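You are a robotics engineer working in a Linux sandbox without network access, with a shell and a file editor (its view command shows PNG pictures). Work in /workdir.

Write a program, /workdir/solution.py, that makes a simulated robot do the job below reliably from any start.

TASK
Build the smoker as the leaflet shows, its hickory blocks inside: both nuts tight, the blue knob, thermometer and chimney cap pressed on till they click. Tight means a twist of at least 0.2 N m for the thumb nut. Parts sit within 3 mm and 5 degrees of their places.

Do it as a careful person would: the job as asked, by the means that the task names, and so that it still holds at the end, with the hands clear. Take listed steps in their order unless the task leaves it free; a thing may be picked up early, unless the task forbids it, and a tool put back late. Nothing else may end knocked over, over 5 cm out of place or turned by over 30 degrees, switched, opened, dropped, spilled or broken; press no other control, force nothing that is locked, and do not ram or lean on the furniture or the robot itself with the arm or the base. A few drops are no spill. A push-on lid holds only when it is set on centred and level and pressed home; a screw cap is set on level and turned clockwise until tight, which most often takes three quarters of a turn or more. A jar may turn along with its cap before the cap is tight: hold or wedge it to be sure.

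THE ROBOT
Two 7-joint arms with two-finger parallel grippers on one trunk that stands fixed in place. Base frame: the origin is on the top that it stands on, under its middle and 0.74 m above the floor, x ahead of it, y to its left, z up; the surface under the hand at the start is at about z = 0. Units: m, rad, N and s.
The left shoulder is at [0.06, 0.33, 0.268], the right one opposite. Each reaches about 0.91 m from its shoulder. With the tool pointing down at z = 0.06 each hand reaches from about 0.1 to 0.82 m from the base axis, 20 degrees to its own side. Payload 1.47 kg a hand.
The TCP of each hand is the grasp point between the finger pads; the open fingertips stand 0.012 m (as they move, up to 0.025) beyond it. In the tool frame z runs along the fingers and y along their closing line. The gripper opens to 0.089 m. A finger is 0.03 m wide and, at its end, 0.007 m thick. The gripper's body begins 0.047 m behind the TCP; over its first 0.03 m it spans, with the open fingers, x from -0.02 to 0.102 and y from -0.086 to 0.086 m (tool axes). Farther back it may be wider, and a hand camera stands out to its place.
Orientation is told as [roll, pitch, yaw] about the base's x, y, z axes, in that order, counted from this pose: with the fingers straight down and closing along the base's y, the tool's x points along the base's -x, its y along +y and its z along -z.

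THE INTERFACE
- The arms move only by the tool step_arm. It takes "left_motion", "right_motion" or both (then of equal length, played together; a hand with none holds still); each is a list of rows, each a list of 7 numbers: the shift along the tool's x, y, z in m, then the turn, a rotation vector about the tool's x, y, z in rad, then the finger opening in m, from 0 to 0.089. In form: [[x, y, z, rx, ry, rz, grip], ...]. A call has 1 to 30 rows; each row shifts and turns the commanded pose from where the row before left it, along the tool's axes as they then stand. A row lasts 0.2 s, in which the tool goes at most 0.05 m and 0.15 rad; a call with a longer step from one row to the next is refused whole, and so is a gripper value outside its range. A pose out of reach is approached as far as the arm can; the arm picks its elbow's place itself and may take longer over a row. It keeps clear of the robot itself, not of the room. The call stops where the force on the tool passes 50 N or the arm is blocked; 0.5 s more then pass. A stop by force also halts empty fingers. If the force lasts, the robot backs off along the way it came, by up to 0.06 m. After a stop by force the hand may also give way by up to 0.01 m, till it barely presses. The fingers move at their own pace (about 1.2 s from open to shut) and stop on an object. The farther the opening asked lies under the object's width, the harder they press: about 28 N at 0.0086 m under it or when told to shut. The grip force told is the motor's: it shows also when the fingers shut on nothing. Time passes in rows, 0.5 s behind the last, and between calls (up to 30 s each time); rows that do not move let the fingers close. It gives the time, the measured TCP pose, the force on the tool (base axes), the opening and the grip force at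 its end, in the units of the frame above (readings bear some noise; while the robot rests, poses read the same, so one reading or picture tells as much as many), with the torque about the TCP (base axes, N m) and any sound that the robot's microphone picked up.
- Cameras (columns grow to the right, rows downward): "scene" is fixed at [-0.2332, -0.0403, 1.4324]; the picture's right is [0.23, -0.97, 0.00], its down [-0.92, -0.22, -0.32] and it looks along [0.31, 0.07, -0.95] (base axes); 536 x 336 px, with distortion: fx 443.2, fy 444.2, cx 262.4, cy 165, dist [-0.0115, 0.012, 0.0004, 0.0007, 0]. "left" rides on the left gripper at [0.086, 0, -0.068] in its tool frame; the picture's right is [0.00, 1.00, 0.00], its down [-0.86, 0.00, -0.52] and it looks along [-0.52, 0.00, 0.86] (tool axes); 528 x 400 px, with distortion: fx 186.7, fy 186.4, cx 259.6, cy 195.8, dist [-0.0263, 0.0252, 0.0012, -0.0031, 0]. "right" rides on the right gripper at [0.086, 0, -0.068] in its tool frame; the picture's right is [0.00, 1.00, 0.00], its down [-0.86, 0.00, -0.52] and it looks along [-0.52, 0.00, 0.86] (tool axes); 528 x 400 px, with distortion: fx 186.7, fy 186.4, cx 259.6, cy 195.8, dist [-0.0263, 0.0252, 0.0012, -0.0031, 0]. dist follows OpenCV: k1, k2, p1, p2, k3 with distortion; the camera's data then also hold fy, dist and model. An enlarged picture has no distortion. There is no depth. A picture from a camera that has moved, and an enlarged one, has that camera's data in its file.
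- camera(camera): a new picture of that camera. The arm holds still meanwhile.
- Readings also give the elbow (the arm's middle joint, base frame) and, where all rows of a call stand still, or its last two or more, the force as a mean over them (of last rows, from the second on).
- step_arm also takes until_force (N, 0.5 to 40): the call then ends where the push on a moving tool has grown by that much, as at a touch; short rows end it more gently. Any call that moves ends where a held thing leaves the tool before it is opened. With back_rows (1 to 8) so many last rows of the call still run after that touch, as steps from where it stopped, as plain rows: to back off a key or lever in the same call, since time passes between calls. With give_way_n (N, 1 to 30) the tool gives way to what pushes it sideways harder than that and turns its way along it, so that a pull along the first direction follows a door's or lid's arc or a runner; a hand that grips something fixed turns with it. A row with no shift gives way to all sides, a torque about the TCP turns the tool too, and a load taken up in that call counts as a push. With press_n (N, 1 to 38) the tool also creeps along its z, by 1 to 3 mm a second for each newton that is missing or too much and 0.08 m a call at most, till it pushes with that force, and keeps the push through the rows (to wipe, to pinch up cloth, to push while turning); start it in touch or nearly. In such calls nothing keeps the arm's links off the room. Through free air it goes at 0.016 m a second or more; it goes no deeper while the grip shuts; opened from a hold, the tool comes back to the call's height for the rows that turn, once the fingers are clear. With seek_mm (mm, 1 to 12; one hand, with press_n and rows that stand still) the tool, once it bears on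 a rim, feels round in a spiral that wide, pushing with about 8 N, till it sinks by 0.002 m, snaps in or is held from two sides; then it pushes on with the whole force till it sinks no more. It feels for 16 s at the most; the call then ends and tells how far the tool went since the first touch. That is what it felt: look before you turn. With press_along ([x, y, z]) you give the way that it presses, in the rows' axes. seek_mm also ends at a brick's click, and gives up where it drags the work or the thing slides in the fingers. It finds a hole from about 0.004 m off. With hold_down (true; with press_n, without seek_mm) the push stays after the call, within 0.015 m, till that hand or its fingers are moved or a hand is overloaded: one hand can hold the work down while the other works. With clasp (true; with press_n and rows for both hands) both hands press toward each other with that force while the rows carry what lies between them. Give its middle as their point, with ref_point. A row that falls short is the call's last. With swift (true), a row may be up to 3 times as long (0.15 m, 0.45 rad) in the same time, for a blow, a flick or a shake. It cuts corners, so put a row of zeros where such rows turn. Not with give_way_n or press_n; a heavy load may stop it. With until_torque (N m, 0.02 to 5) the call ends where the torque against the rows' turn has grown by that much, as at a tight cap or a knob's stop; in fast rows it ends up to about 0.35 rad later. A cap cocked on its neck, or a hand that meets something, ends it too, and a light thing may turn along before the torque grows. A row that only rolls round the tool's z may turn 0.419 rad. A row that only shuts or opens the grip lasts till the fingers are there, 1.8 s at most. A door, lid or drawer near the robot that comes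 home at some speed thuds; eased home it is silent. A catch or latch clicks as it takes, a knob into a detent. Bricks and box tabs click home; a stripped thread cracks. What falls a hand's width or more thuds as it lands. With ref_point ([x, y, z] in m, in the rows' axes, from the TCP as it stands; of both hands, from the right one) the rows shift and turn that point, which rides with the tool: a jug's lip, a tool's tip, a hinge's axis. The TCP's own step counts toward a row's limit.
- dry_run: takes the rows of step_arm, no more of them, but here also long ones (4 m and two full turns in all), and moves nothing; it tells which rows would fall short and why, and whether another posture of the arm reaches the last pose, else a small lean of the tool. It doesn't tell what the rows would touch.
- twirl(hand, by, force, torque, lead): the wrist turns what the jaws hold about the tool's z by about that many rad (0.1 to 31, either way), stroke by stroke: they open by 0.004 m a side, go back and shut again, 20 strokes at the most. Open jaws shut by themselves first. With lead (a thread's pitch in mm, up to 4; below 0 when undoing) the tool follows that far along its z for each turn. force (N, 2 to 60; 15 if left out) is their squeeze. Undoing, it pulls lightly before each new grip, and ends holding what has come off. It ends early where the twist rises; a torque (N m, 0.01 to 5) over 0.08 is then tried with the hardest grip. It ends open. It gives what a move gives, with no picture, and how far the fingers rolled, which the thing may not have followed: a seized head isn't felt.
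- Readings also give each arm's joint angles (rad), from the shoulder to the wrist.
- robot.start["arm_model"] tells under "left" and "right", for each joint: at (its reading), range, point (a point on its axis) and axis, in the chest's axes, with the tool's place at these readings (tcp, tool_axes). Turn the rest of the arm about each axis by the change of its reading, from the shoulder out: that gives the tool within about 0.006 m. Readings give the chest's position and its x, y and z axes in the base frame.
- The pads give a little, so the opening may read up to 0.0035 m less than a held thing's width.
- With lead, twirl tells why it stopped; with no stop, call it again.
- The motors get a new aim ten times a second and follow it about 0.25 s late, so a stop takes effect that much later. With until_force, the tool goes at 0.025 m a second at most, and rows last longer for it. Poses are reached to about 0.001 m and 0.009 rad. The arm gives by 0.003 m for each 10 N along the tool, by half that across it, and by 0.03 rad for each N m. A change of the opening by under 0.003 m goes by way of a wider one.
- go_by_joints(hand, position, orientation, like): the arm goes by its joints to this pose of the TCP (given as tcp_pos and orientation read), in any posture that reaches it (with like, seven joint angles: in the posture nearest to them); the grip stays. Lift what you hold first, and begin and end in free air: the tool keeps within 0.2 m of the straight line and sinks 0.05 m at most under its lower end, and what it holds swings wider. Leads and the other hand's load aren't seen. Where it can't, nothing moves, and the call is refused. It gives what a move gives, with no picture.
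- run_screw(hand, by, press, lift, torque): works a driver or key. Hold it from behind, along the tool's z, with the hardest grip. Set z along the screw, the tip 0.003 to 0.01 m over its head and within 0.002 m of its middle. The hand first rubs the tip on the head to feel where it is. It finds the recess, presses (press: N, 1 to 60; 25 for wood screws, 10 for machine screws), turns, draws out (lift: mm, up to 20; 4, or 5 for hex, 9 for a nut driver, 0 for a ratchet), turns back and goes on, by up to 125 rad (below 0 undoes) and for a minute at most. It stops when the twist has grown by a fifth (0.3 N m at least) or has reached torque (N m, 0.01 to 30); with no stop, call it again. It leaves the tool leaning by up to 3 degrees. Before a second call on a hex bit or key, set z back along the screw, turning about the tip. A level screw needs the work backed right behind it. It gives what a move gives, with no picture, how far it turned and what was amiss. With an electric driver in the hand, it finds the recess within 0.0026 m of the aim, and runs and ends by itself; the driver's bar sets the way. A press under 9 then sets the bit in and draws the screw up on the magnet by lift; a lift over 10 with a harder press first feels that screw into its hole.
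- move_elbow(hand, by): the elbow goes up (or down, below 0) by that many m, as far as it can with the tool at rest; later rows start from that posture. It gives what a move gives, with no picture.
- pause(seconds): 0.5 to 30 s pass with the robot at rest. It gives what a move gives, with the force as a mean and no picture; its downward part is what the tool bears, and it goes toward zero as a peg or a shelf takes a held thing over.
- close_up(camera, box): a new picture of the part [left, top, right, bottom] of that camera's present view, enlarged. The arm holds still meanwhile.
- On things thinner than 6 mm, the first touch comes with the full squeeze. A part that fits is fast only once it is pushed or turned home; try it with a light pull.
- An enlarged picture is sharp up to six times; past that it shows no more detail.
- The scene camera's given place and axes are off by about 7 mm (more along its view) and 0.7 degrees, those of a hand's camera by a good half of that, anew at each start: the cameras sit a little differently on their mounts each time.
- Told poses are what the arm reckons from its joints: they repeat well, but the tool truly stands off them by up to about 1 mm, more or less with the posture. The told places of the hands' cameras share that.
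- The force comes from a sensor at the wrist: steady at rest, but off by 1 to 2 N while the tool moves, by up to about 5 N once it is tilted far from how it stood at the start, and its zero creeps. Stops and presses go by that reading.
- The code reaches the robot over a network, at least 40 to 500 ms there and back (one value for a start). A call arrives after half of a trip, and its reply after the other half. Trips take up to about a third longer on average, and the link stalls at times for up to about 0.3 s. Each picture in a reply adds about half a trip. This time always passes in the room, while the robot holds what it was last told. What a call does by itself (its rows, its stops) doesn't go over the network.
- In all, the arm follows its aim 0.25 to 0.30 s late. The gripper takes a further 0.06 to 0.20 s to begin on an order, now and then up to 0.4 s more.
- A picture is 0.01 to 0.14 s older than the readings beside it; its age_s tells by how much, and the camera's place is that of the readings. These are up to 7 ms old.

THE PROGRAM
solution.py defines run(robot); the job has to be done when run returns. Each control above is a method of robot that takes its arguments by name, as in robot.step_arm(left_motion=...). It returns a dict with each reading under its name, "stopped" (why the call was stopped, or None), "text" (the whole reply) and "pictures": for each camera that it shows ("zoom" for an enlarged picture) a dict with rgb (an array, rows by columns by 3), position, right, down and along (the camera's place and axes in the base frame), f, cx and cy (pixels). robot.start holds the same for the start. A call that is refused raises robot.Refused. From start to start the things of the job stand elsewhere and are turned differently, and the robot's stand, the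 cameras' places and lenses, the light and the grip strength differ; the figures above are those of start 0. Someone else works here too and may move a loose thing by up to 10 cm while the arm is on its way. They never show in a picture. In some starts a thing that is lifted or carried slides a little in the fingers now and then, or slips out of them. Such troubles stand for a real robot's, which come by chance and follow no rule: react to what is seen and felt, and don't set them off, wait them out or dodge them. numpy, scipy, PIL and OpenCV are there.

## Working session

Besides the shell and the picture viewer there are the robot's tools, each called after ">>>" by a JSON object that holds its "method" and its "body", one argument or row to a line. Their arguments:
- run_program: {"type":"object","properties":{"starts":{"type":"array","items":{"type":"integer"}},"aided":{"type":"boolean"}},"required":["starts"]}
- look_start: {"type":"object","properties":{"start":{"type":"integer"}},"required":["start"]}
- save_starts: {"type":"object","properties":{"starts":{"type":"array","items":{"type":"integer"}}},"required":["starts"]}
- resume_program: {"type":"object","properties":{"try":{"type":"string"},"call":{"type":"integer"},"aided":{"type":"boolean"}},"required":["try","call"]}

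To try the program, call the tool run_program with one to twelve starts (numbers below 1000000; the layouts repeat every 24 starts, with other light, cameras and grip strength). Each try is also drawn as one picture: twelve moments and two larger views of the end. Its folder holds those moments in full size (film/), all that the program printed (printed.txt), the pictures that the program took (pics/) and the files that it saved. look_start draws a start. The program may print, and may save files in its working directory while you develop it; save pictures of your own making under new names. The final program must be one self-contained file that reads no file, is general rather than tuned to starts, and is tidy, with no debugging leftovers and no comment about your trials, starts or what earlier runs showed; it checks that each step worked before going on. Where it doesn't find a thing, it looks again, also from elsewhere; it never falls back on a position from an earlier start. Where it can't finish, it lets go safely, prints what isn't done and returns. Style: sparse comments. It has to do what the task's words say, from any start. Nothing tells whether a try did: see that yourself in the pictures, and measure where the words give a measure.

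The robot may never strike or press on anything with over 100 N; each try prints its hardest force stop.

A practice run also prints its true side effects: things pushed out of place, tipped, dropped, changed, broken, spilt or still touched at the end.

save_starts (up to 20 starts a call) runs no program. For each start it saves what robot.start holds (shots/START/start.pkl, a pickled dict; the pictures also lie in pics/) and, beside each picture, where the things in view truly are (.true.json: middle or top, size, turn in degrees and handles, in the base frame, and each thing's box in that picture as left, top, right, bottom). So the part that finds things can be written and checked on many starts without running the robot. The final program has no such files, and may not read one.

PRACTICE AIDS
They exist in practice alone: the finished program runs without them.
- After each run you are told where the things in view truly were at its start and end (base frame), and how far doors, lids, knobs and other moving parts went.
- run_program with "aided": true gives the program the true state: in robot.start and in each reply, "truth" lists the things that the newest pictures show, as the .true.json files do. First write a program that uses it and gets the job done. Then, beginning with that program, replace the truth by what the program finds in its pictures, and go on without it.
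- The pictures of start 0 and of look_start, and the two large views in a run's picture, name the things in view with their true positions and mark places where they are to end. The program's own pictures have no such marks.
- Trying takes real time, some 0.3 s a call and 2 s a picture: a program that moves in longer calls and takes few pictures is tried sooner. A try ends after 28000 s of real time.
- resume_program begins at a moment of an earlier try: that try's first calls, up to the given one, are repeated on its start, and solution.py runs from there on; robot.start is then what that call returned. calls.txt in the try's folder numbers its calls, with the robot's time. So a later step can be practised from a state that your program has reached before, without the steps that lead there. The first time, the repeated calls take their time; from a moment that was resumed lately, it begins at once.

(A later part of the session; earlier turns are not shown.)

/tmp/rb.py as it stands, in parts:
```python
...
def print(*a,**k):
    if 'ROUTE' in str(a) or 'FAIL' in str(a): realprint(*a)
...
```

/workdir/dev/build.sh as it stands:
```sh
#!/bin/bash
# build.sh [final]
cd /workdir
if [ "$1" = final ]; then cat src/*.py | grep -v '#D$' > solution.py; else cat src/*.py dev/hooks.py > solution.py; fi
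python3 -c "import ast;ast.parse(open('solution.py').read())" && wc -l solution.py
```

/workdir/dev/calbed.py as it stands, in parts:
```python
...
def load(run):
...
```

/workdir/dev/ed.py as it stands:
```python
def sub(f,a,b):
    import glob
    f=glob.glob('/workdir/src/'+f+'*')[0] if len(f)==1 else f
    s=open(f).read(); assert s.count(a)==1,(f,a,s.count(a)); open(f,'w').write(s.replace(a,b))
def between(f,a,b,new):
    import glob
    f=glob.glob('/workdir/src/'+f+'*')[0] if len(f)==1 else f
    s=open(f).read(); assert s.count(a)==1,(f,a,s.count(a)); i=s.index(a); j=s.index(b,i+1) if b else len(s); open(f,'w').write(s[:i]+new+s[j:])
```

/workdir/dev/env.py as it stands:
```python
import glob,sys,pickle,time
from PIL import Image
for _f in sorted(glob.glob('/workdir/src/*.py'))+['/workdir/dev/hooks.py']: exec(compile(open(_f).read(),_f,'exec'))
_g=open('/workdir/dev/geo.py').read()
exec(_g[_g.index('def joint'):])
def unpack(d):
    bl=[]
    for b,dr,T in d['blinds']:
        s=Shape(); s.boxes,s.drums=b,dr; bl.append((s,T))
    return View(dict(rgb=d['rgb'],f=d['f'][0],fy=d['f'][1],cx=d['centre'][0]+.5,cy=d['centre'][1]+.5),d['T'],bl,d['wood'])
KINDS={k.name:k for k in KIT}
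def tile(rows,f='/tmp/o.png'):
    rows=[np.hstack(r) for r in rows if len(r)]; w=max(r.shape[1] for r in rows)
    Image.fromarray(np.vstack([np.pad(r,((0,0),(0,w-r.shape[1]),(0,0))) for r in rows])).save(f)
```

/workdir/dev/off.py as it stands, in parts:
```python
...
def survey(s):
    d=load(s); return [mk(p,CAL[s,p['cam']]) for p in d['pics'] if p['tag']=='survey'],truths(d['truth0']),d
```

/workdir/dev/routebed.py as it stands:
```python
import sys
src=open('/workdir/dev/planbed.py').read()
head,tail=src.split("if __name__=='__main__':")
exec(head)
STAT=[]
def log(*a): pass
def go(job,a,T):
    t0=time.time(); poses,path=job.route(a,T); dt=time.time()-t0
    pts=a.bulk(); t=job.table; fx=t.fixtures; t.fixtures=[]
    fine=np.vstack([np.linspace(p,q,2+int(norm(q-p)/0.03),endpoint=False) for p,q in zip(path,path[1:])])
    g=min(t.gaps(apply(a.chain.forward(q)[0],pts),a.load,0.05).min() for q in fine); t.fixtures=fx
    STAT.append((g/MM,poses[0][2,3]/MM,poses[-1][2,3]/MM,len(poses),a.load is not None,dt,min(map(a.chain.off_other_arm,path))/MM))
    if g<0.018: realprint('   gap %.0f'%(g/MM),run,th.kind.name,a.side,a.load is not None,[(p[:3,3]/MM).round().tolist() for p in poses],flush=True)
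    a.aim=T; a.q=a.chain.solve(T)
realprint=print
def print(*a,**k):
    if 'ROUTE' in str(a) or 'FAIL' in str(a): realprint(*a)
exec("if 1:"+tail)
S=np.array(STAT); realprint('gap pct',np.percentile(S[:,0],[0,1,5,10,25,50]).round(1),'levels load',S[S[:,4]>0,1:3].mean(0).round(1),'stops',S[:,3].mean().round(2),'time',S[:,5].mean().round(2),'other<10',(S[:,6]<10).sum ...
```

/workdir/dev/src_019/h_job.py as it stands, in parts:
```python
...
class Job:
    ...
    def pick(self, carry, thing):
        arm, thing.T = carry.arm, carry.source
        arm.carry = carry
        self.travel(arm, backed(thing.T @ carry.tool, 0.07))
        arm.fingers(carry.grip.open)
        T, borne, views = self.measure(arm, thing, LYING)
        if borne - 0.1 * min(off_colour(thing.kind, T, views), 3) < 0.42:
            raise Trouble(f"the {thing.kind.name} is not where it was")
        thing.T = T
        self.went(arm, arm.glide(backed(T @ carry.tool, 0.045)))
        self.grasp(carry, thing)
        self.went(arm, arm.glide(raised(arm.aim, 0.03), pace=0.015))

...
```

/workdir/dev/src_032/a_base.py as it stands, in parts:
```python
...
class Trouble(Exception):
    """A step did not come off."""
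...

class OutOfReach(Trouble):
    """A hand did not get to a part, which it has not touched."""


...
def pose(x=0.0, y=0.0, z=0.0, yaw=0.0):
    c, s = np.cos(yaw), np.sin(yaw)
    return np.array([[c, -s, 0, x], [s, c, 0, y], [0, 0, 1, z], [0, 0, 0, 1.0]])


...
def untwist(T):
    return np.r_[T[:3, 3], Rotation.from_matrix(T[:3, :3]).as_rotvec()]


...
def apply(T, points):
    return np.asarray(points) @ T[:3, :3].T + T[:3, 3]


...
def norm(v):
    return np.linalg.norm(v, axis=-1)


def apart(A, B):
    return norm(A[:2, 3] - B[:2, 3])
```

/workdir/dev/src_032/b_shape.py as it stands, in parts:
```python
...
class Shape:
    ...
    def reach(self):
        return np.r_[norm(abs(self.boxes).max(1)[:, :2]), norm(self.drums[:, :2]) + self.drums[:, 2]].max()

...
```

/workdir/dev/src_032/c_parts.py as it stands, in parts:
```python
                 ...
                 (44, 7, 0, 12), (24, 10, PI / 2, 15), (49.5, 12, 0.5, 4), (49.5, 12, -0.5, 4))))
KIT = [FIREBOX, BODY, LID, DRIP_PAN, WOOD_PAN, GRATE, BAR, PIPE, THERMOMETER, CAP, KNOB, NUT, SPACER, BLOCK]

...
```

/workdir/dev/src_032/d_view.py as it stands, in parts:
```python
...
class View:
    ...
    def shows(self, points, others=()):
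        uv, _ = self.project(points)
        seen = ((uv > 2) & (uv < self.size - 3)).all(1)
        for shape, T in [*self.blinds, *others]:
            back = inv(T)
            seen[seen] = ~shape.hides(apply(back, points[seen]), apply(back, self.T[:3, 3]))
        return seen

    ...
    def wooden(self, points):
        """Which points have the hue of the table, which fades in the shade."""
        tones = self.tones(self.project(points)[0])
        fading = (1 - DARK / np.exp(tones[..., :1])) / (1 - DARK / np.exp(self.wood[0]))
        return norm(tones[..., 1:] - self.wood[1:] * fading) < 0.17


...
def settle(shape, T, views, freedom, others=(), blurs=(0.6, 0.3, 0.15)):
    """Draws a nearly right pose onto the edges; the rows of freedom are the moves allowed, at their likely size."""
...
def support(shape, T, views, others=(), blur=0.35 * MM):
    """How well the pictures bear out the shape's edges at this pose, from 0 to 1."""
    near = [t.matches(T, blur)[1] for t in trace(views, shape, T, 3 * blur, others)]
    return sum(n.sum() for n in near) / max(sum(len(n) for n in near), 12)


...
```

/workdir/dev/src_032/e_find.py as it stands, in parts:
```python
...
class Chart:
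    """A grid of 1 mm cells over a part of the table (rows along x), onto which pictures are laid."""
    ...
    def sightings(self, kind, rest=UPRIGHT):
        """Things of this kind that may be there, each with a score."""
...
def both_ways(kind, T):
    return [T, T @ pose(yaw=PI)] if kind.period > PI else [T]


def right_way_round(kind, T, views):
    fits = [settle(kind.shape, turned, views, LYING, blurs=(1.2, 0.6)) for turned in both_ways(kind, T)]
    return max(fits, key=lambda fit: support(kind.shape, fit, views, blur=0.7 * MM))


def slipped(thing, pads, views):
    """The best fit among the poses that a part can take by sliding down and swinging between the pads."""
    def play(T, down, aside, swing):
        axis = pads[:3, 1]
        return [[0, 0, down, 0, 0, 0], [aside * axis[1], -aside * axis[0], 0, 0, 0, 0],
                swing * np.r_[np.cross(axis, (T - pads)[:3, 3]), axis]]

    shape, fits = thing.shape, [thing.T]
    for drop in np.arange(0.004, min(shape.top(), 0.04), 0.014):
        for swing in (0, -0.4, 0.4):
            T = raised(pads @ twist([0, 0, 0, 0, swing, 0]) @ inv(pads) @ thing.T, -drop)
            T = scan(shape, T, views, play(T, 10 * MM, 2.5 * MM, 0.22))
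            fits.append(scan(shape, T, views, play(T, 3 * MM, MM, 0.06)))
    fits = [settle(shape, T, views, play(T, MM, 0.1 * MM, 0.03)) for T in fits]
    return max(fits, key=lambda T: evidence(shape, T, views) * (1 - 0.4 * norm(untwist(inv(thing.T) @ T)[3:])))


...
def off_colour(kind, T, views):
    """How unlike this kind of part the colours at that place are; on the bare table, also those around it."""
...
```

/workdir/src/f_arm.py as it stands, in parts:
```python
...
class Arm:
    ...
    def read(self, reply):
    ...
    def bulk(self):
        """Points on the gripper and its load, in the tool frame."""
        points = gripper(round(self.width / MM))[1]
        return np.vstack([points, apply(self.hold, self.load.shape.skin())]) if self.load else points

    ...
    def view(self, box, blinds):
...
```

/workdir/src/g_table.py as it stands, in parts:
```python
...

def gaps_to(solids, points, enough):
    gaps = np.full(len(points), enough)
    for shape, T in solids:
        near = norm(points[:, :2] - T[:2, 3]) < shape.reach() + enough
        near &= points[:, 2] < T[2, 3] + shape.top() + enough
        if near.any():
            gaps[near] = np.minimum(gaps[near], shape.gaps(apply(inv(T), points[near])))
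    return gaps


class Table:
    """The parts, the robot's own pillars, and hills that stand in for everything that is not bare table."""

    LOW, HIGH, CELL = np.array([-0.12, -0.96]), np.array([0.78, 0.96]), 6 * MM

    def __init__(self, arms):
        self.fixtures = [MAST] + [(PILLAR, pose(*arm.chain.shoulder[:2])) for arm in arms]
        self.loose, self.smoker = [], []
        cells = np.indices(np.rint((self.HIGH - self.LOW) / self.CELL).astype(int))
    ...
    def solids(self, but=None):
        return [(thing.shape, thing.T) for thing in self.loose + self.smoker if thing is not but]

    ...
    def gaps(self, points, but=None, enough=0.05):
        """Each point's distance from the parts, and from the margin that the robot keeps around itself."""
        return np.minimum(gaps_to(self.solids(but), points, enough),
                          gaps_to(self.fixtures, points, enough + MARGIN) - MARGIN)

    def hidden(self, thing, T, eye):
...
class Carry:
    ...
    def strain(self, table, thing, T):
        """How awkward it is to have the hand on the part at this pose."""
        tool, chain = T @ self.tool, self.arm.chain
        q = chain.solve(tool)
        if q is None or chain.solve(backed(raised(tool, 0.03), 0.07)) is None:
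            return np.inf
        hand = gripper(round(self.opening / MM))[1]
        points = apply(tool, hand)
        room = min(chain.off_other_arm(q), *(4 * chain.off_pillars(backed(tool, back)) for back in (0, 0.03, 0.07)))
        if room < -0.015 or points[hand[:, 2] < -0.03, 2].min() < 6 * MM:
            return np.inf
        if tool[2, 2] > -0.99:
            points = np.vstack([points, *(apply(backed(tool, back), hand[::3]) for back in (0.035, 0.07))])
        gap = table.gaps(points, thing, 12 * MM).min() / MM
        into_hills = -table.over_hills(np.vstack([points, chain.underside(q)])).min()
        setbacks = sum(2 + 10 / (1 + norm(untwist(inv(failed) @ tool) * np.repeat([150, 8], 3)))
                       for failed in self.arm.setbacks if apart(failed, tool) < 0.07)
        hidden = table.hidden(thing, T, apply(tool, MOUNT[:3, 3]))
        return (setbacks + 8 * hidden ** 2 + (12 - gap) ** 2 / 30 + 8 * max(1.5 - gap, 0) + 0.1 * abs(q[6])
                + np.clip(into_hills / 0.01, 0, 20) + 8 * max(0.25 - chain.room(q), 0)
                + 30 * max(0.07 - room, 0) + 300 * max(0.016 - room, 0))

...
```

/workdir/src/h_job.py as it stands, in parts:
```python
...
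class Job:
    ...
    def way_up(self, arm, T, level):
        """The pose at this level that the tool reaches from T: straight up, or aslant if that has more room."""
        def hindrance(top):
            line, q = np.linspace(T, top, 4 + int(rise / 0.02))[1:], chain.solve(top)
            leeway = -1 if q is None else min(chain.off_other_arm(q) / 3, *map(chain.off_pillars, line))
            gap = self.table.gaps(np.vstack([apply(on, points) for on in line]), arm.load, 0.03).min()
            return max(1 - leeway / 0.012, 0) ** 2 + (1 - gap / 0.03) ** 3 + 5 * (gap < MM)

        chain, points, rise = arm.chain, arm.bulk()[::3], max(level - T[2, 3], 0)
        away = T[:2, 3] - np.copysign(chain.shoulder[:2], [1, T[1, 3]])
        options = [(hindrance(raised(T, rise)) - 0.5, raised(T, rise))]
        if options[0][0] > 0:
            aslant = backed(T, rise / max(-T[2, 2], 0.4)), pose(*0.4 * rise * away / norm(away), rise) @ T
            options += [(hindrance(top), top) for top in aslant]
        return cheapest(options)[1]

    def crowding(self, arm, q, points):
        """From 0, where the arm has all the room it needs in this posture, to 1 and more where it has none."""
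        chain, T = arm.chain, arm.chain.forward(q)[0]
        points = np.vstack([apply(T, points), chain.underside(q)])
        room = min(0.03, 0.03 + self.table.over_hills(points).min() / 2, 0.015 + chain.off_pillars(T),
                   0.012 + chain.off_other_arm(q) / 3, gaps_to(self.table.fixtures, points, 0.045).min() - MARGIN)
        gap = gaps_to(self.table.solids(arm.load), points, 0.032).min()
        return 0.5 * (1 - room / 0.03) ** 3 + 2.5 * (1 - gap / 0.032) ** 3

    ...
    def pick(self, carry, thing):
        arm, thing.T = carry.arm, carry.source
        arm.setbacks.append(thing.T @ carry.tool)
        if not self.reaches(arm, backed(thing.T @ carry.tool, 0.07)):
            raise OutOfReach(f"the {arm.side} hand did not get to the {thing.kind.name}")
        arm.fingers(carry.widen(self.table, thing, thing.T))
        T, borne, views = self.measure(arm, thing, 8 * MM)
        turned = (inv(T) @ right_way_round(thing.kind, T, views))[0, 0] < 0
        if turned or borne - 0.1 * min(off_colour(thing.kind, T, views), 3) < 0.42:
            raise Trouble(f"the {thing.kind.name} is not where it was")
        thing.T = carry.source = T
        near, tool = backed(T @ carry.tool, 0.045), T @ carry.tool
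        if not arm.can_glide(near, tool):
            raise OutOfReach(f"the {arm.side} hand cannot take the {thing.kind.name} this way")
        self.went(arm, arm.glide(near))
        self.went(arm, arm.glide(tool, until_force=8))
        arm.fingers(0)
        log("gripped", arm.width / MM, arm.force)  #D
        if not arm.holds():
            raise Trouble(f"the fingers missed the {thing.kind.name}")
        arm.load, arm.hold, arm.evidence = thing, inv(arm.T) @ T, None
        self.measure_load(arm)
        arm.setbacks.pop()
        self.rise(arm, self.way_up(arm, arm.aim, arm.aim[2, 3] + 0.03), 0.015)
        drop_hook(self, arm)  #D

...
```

View /tmp/o.png

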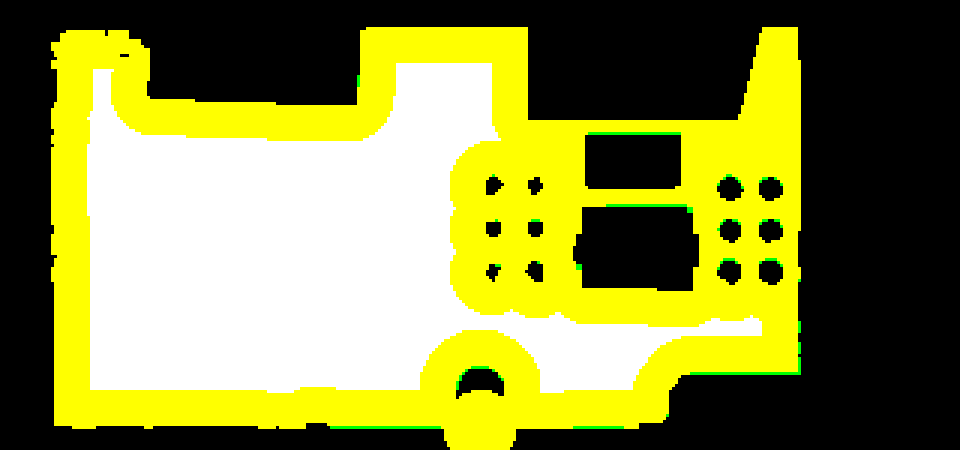

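```bash
cd /workdir && python3 - <<'E'
exec(open('dev/ed.py').read())
between('g','''def gaps_to(''','''class Table''','''def gaps_to(solids, points, enough, margin=0):
    gaps = np.full(len(points), enough)
    for shape, T in solids:
        near = norm(points[:, :2] - T[:2, 3]) < shape.reach() + enough + margin
        near &= points[:, 2] < T[2, 3] + shape.top() + enough + margin
        if near.any():
            gaps[near] = np.minimum(gaps[near], shape.gaps(apply(inv(T), points[near])) - margin)
    return gaps


''')
sub('g','''        return np.minimum(gaps_to(self.solids(but), points, enough),
                          gaps_to(self.fixtures, points, enough + MARGIN) - MARGIN)
''','''        return np.minimum(gaps_to(self.solids(but), points, enough), gaps_to(self.fixtures, points, enough, MARGIN))
''')
sub('h','gaps_to(self.table.fixtures, points, 0.045).min() - MARGIN)','gaps_to(self.table.fixtures, points, 0.03, MARGIN).min())')
sub('h','room = min(0.03, 0.03 + self','room = min(0.03 + self')
sub('h','arm.chain, arm.bulk()[::3], max(level','arm.chain, arm.bulk(), max(level')
sub('h','arm.chain, arm.bulk()[::3]\n','arm.chain, arm.bulk()\n')
sub('g','hand[::3]) for back','hand) for back')
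E
grep -n "::[0-9]" src/*.py | cut -c1-170
A="032_start140 032_start142 032_start145 032_start147 032_start148 032_start150"; B="032_start159 032_start161 032_start162 032_start165 032_start167"
export OMP_NUM_THREADS=1; time (timeout 560 python3 dev/routebed.py $A > /tmp/a.txt 2>&1 &  timeout 560 python3 dev/routebed.py $B > /tmp/b.txt 2>&1; wait); cat /tmp/a.txt /tmp/b.txt
```

```text
src/d_view.py:187:            points = points[view.shows(apply(seen, points))][::8]
src/e_find.py:133:    tones = np.vstack([view.tone[::8, ::8].reshape(-1, 3) for view in views])
src/g_table.py:112:        points = apply(T, thing.shape.points[::5])
src/g_table.py:120:        spots = self.spots[::5, ::5][self.inland[::5, ::5] > thing.kind.radius + 0.05]
gap pct [20.4 22.5 25.4 27.7 31.4 36.7] levels load [173.8 182.4] stops 2.05 time 0.6 other<10 2 242
gap pct [20.9 24.3 27.  28.1 33.1 36.6] levels load [180.1 184.2] stops 2.09 time 0.64 other<10 1 198
real	5m33.375s
user	9m50.783s
sys	0m0.746s
```

```bash
cd /workdir && cat > /tmp/way.py <<'E'
exec(open('/workdir/dev/env.py').read())
tab=np.array([(x,y,20.3) for x in (-14,-8,8,14) for y in (-75,-82,-90,-99)])*MM
for run in sorted(glob.glob('runs/03[012]_*'))+sorted(glob.glob('runs/02[3-9]_*')):
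    if not os.path.exists(run+'/survey.pkl') or not os.path.exists(run+'/state00.pkl'): continue
    V=[unpack(d) for d in pickle.load(open(run+'/survey.pkl','rb'))]; s=pickle.load(open(run+'/state00.pkl','rb')); out=[]
    for kind in (FIREBOX,LID):
        T=[T for n,T in s['smoker']+s['loose'] if n==kind.name]
        if not T: continue
        T=T[0]
        views = [view for view in V if view.shows(apply(T, kind.face)).mean() > 0.6]
        views = sorted(views, key=lambda view: apart(view.T, T))[:4]
        fits = [settle(kind.shape, turned, views, LYING, blurs=(1.2, 0.6)) for turned in both_ways(kind, T)]
        sup=[support(kind.shape, fit, views, blur=0.7 * MM) for fit in fits]
        out.append('%.2f %+.3f'%(sup[0],sup[0]-sup[1]))
        if kind is FIREBOX:
            for f in fits:
                p=apply(f,tab); w=np.concatenate([v.wooden(p[None])[0][v.shows(p,[(kind.shape,f)])] for v in views]); out.append('%.2f/%d'%(w.mean(),len(w)))
    print(run[14:],*out,end=' | ')
E
python3 /tmp/way.py 2>&1 | fold -w 200
```

```text
121 0.59 +0.054 0.02/52 1.00/47 0.69 +0.050 | 123 0.56 +0.032 0.00/56 0.89/36 0.64 +0.027 | 124 0.60 +0.041 0.00/64 1.00/47 0.69 +0.035 | 126 0.52 +0.036 0.00/32 1.00/32 0.58 +0.043 | 133 0.55 +0.030 
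0.00/64 1.00/32 0.64 +0.040 | 135 0.63 +0.045 0.00/47 0.62/47 0.62 +0.044 | 137 0.58 +0.037 0.00/56 1.00/39 0.50 +0.024 | 138 0.60 +0.053 0.00/31 1.00/31 0.65 +0.035 | 141 0.54 +0.053 0.00/32 1.00/32 
0.65 +0.029 | 143 0.52 +0.039 0.02/52 1.00/47 0.61 +0.037 | 120 0.56 +0.053 0.00/47 0.81/47 0.65 +0.046 | 122 0.54 +0.040 0.02/64 0.73/48 0.60 +0.029 | 125 0.51 +0.046 0.00/47 1.00/47 0.56 +0.026 | 12
7 0.61 +0.048 0.02/48 1.00/47 0.61 +0.049 | 128 0.62 +0.043 0.00/32 0.25/32 0.72 +0.051 | 129 0.60 +0.065 0.00/46 1.00/46 0.70 +0.043 | 130 0.52 +0.030 0.00/59 1.00/32 0.72 +0.045 | 131 0.58 +0.045 0.
00/47 1.00/47 0.62 +0.032 | 132 0.55 +0.047 0.00/47 1.00/47 0.64 +0.038 | 134 0.51 +0.020 0.00/62 1.00/47 0.45 +0.014 | 136 0.45 +0.018 0.00/47 1.00/47 0.36 -0.001 | 139 0.57 +0.038 0.00/47 0.77/47 0.
74 +0.042 | 140 0.65 +0.033 0.00/56 1.00/32 0.72 +0.034 | 142 0.56 +0.034 0.00/64 1.00/32 0.58 +0.035 | 145 0.53 +0.041 0.02/52 1.00/47 0.53 +0.016 | 147 0.59 +0.017 0.00/56 0.88/32 0.62 +0.024 | 148 
0.49 +0.040 0.00/64 1.00/47 0.64 +0.024 | 150 0.64 +0.048 0.03/32 1.00/32 0.74 +0.060 | 157 0.43 -0.003 1.00/32 0.02/64 0.66 +0.039 | 159 0.52 +0.040 0.00/47 0.62/47 0.70 +0.060 | 161 0.58 +0.038 0.00
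/56 1.00/36 0.58 +0.035 | 162 0.58 +0.044 0.00/31 1.00/31 0.68 +0.036 | 165 0.61 +0.047 0.00/32 1.00/32 0.79 +0.051 | 167 0.64 +0.058 0.02/52 1.00/47 0.71 +0.039 | 100 0.60 +0.037 0.00/64 1.00/47 0.70
 +0.034 | 78 0.57 +0.034 0.00/32 1.00/32 0.69 +0.045 | 89 0.59 +0.039 0.00/56 1.00/40 0.64 +0.033 | 90 0.58 +0.039 0.00/31 1.00/31 0.65 +0.037 | 93 0.54 +0.045 0.00/32 1.00/32 0.66 +0.047 | 95 0.59 +0
.039 0.02/52 1.00/47 0.70 +0.023 | 97 0.51 +0.047 0.00/52 1.00/47 0.63 +0.041 | 99 0.57 +0.033 0.00/56 0.89/36 0.55 +0.028 | 102 0.56 +0.046 0.00/32 1.00/32 0.70 +0.054 | 114 0.62 +0.053 0.00/31 1.00/
31 0.65 +0.038 | 79 0.66 +0.057 0.02/48 1.00/47 0.73 +0.060 | 83 0.59 +0.060 0.00/47 1.00/47 0.59 +0.040 | 85 0.51 +0.020 0.00/64 1.00/32 0.47 +0.033 | 87 0.48 +0.040 0.00/47 0.62/47 0.49 +0.028 | 88 
0.65 +0.047 0.00/47 1.00/41 0.76 +0.039 | 98 0.58 +0.028 0.00/64 0.75/48 0.61 +0.035 | 100 0.61 +0.038 0.02/64 1.00/47 0.69 +0.029 | 87 0.53 +0.030 0.00/47 0.62/47 0.58 +0.034 | 
```

```bash
cd /workdir && cat > /tmp/way2.py <<'E'
exec(open('/workdir/dev/env.py').read())
out=[]
for f in sorted(glob.glob('runs/0[23]*/fit*measure_lid.pkl')):
    d=pickle.load(open(f,'rb'))
    if d['T0'][2,3]>0.02: continue
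    views=[unpack(v) for v in d['views']]; kind=LID
    T=max((settle(kind.shape,s,views,ASKEW,blurs=BLURS) for s in [d['T']]+[d['T']@a for a in WALL_ASIDE]),key=lambda T:support(kind.shape,T,views))
    fits = [settle(kind.shape, turned, views, LYING, blurs=(1.2, 0.6)) for turned in both_ways(kind, T)]
    sup=[support(kind.shape, fit, views, blur=0.7 * MM) for fit in fits]
    out.append((round(sup[0]-sup[1],3),round(sup[0],2),f[5:17]))
print([(float(a),float(b),c) for a,b,c in sorted(out)[:10]],np.median([o[0] for o in out]),len(out))
E
python3 /tmp/way2.py
```

```text
[(0.031, 0.86, '021_start76/'), (0.036, 0.86, '031_start131'), (0.038, 0.84, '023_start93/'), (0.043, 0.83, '030_start141'), (0.044, 0.83, '032_start148'), (0.044, 0.85, '031_start134'), (0.046, 0.84, '032_start162'), (0.047, 0.82, '031_start136'), (0.049, 0.83, '031_start129'), (0.049, 0.86, '032_start147')] 0.06 57
```

```bash
cd /workdir && python3 - <<'E'
exec(open('dev/ed.py').read())
between('e','def right_way_round','def slipped','''def right_way_round(kind, T, views):
    def merit(fit):
        tab = apply(fit, VENT_TAB)
        bare = np.concatenate([view.wooden(tab[None])[0][view.shows(tab, [(kind.shape, fit)])] for view in views])
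        return support(kind.shape, fit, views, blur=0.7 * MM) - 0.15 * (kind is FIREBOX) * bare.sum() / (len(bare) + 1)

    return max((settle(kind.shape, way, views, LYING, blurs=(1.2, 0.6)) for way in both_ways(kind, T)), key=merit)


''')
sub('c','''KIT = [FIREBOX''','''VENT_TAB = np.array(list(product((-14, -8, 8, 14), (-75, -82, -90, -99), [20.3]))) * MM
KIT = [FIREBOX''')
between('h','''        turned = (inv(T) @ right''','''        thing.T = carry.source = T''','''        if borne - 0.1 * min(off_colour(thing.kind, T, views), 3) < 0.42:
            raise Trouble(f"the {thing.kind.name} is not where it was")
        if (inv(T) @ right_way_round(thing.kind, T, views))[0, 0] < 0:
            thing.T = T @ pose(yaw=PI)
            raise Replan(f"the {thing.kind.name} lies the other way round")
''')
sub('a','''class OutOfReach(Trouble):
    """A hand did not get to a part, which it has not touched."""''','''class Replan(Trouble):
    """A part is still untouched, but has to be taken another way."""''')
E
sed -i 's/OutOfReach/Replan/g' src/*.py; python3 dev/undef.py; python3 dev/sum.py 032 | grep -v "start157\|start161" | cut -c1-700
```

```text
unused {'run'}
attrs never read set()
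attrs never set set()
long lines [3, 5, 8, 9, 11, 12, 13, 14, 15, 16, 17, 18, 19, 20, 21, 22, 23, 24, 25]
032_start140 BUILT | b2: SLID(-3,-39) t1 | b4: !the left hand did not get to the block! t2 | body: !the body slipped out of the fingers! t1 | dpan: !the drip pan slipped out of the fingers! !the drip pan slipped out of the fingers! t-0 | g1: t20 s(0.3,-0.7,3) t0 | n1: RELAY t0 t8 w14.992 w14.992 w7.767T | n2: t8 w14.992 w14.992 w7.941T | therm: t7 s(1.6,1.0,1)* t1 | cap: t2 p8:1*
032_start142 BUILT | wpan: !the wood pan slipped out of the fingers! t-0 | b1: t2 | b2: t10 s(1.4,-2.2,9) t8 SLID(2,41) t1 | g1: !the grate slipped out of the fingers! t0 | sp1: t33 s(-0.3,-0.8,0) t0 | sp2: !the spacer slipped out of the fingers! RELAY SLID(-2,181) t-0 t1 | bar: SLID(-3,-8) t13 s(0.3,2.1,0) t0 | n1: RELAY t0 t8 w14.992 w14.992 w8.378T | n2: !the nut slipped out of the fingers! t13 s(0.3,-0.1,7) t7 w14.992 w14.992 w7.906T | therm: t6 p8:4 p16:1* | cap: t2 p8:1*
032_start145 BUILT | knob: t11 s(-1.6,-0.1,1)* t0 | g2: t6 s(-0.2,-0.9,0) t0 | sp1: t32 s(-0.5,-0.8,0) t0 | n1: RELAY t-0 t8 w14.992 w14.992 w8.029T | n2: t8 w14.992 w14.992 w7.557T | therm: t6 p8:5 p16:1*
032_start147 BUILT | knob: !the fingers missed the knob! t0* | b4: RELAY t-0 t0 | sp1: t32 s(1.4,2.5,0) t0 | sp2: t33 s(1.5,-0.2,1) t1 | n1: t8 w14.992 w14.992 w8.081T | n2: t8 w14.992 w14.992 w7.941T | therm: t6 p8:5 p16:1* | cap: t2 p8:2 p16:1*
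032_start148 BUILT | b2: SLID(-4,-52) t-2 | b4: RELAY t0 t0 | lid: SLID(-6,-32) t4 s(0.8,0.5,-0) t-0 | sp2: t33 s(0.4,0.5,1) t1 | n1: t8 w14.992 w14.992 w7.732T | n2: t6 w14.992 w14.992 w7.732T | therm: t9 s(-0.6,-1.5,2)* t2 | cap: t2 p8:1*
032_start150 BUILT | b1: SLID(-3,38) t1 | b2: RELAY t-0 SLID(-2,-25) t0 | b4: !the block slipped out of the fingers! t0 | dpan: SLID(-4,-2) t-0 | sp2: t32 s(2.8,1.3,-1) t-1 | bar: t3 | n1: t8 w14.992 w14.992 w7.976T | n2: RELAY t0 t8 w14.992 w14.992 w7.906T | therm: t6 p8:4 p16:1* | pipe: SLID(-2,-24) t1 | cap: t2 p8:1*
032_start159 BUILT | wpan: SLID(0,92) t2 | b1: SLID(-3,28) t1 | b3: !the fingers missed the block! t0 | body: t-0 SLID(1,-16) | dpan: !the drip pan slipped out of the fingers! t-0 SLID(2,-13) | g1: SLID(-6,14) t-0 | sp1: t32 s(2.9,-0.9,-0) t-0 | bar: t12 SLID(2,4) s(-0.5,1.0,2) t2 | n1: SLID(2,6) t8 w14.992 w14.992 w8.238T | n2: t14 s(0.8,0.9,8) t8 w14.992 w14.992 w7.924T | therm: t6 s(-0.7,1.2,1)* t1 | pipe: !the pipe slipped out of the fingers! t0 | cap: t2 p8:1*
032_start162 BUILT | b1: !the left arm was stopped: it fell short! RELAY !the right hand cannot take the block this way! t0 | b2: t10 s(1.9,2.7,-0) t-0 | b3: RELAY t0 t-0 | body: t4 s(-0.6,-0.3,-0) t0 | n1: t8 w14.992 w14.992 w7.784T | n2: t14 s(0.5,-0.7,8) t8 w14.992 w14.992 w8.255T | therm: t8 s(-1.2,-0.3,1)* t1 | cap: t2 p8:2 p16:1*
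032_start165 BUILT | b3: !the fingers missed the block! t0 | sp1: t33 s(2.0,1.2,1) t1 | sp2: t45 s(-2.2,0.5,-1) t-1 | n1: t8 w14.992 w14.992 w8.098T | n2: t8 w14.992 w14.992 w7.837T | therm: t6 p8:4 p16:0* | cap: t2 p8:1*
032_start167 BUILT | b3: t2 | bar: t2 | n1: RELAY t1 t8 w14.992 w14.992 w7.924T | n2: t8 w14.992 w14.992 w8.046T | therm: t6 p8:5 p16:0* | cap: t2 p8:1*
```

```bash
cd /workdir && dev/build.sh && python3 dev/undef.py; cat > /tmp/w3.py <<'E'
exec(open('/workdir/dev/env.py').read())
for run in ('032_start157','031_start128'):
    V=[unpack(d) for d in pickle.load(open('runs/%s/survey.pkl'%run,'rb'))]
    c=Chart(V,*TABLE_BOUNDS); t0=time.time()
    for k in (FIREBOX,LID,BLOCK):
        print([(round(s,2),(untwist(t.T)[[0,1,5]]/MM).round()) for s,t in sorted(c.sightings(k),key=lambda x:-x[0])[:2]],time.time()-t0)
E
python3 /tmp/w3.py
```

```text
1949 solution.py
unused set()
attrs never read {'__getattr__'}
attrs never set {'CELL', 'HIGH', 'LOW'}
long lines []
[(np.float64(1.11), array([  294.,    26., -1617.])), (np.float64(0.68), array([ 567., -343., 3105.]))] 1.740248680114746
[(np.float64(1.26), array([244., 363.,  67.])), (np.float64(0.66), array([222., 361.,  69.]))] 3.0204176902770996
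[(np.float64(1.31), array([  82.,  -85., 2436.])), (np.float64(1.07), array([ 304., -250.,  282.]))] 5.180598735809326
[(np.float64(1.36), array([  310.,   325., -1573.])), (np.float64(0.54), array([  422.,    22., -1606.]))] 1.9610919952392578
[(np.float64(1.31), array([173., 627., 125.])), (np.float64(0.6), array([  134.,   622., -3015.]))] 3.281390428543091
[(np.float64(1.27), array([ 127.,   28., 2893.])), (np.float64(1.18), array([ 263.,   14., 1832.]))] 5.991377592086792
```

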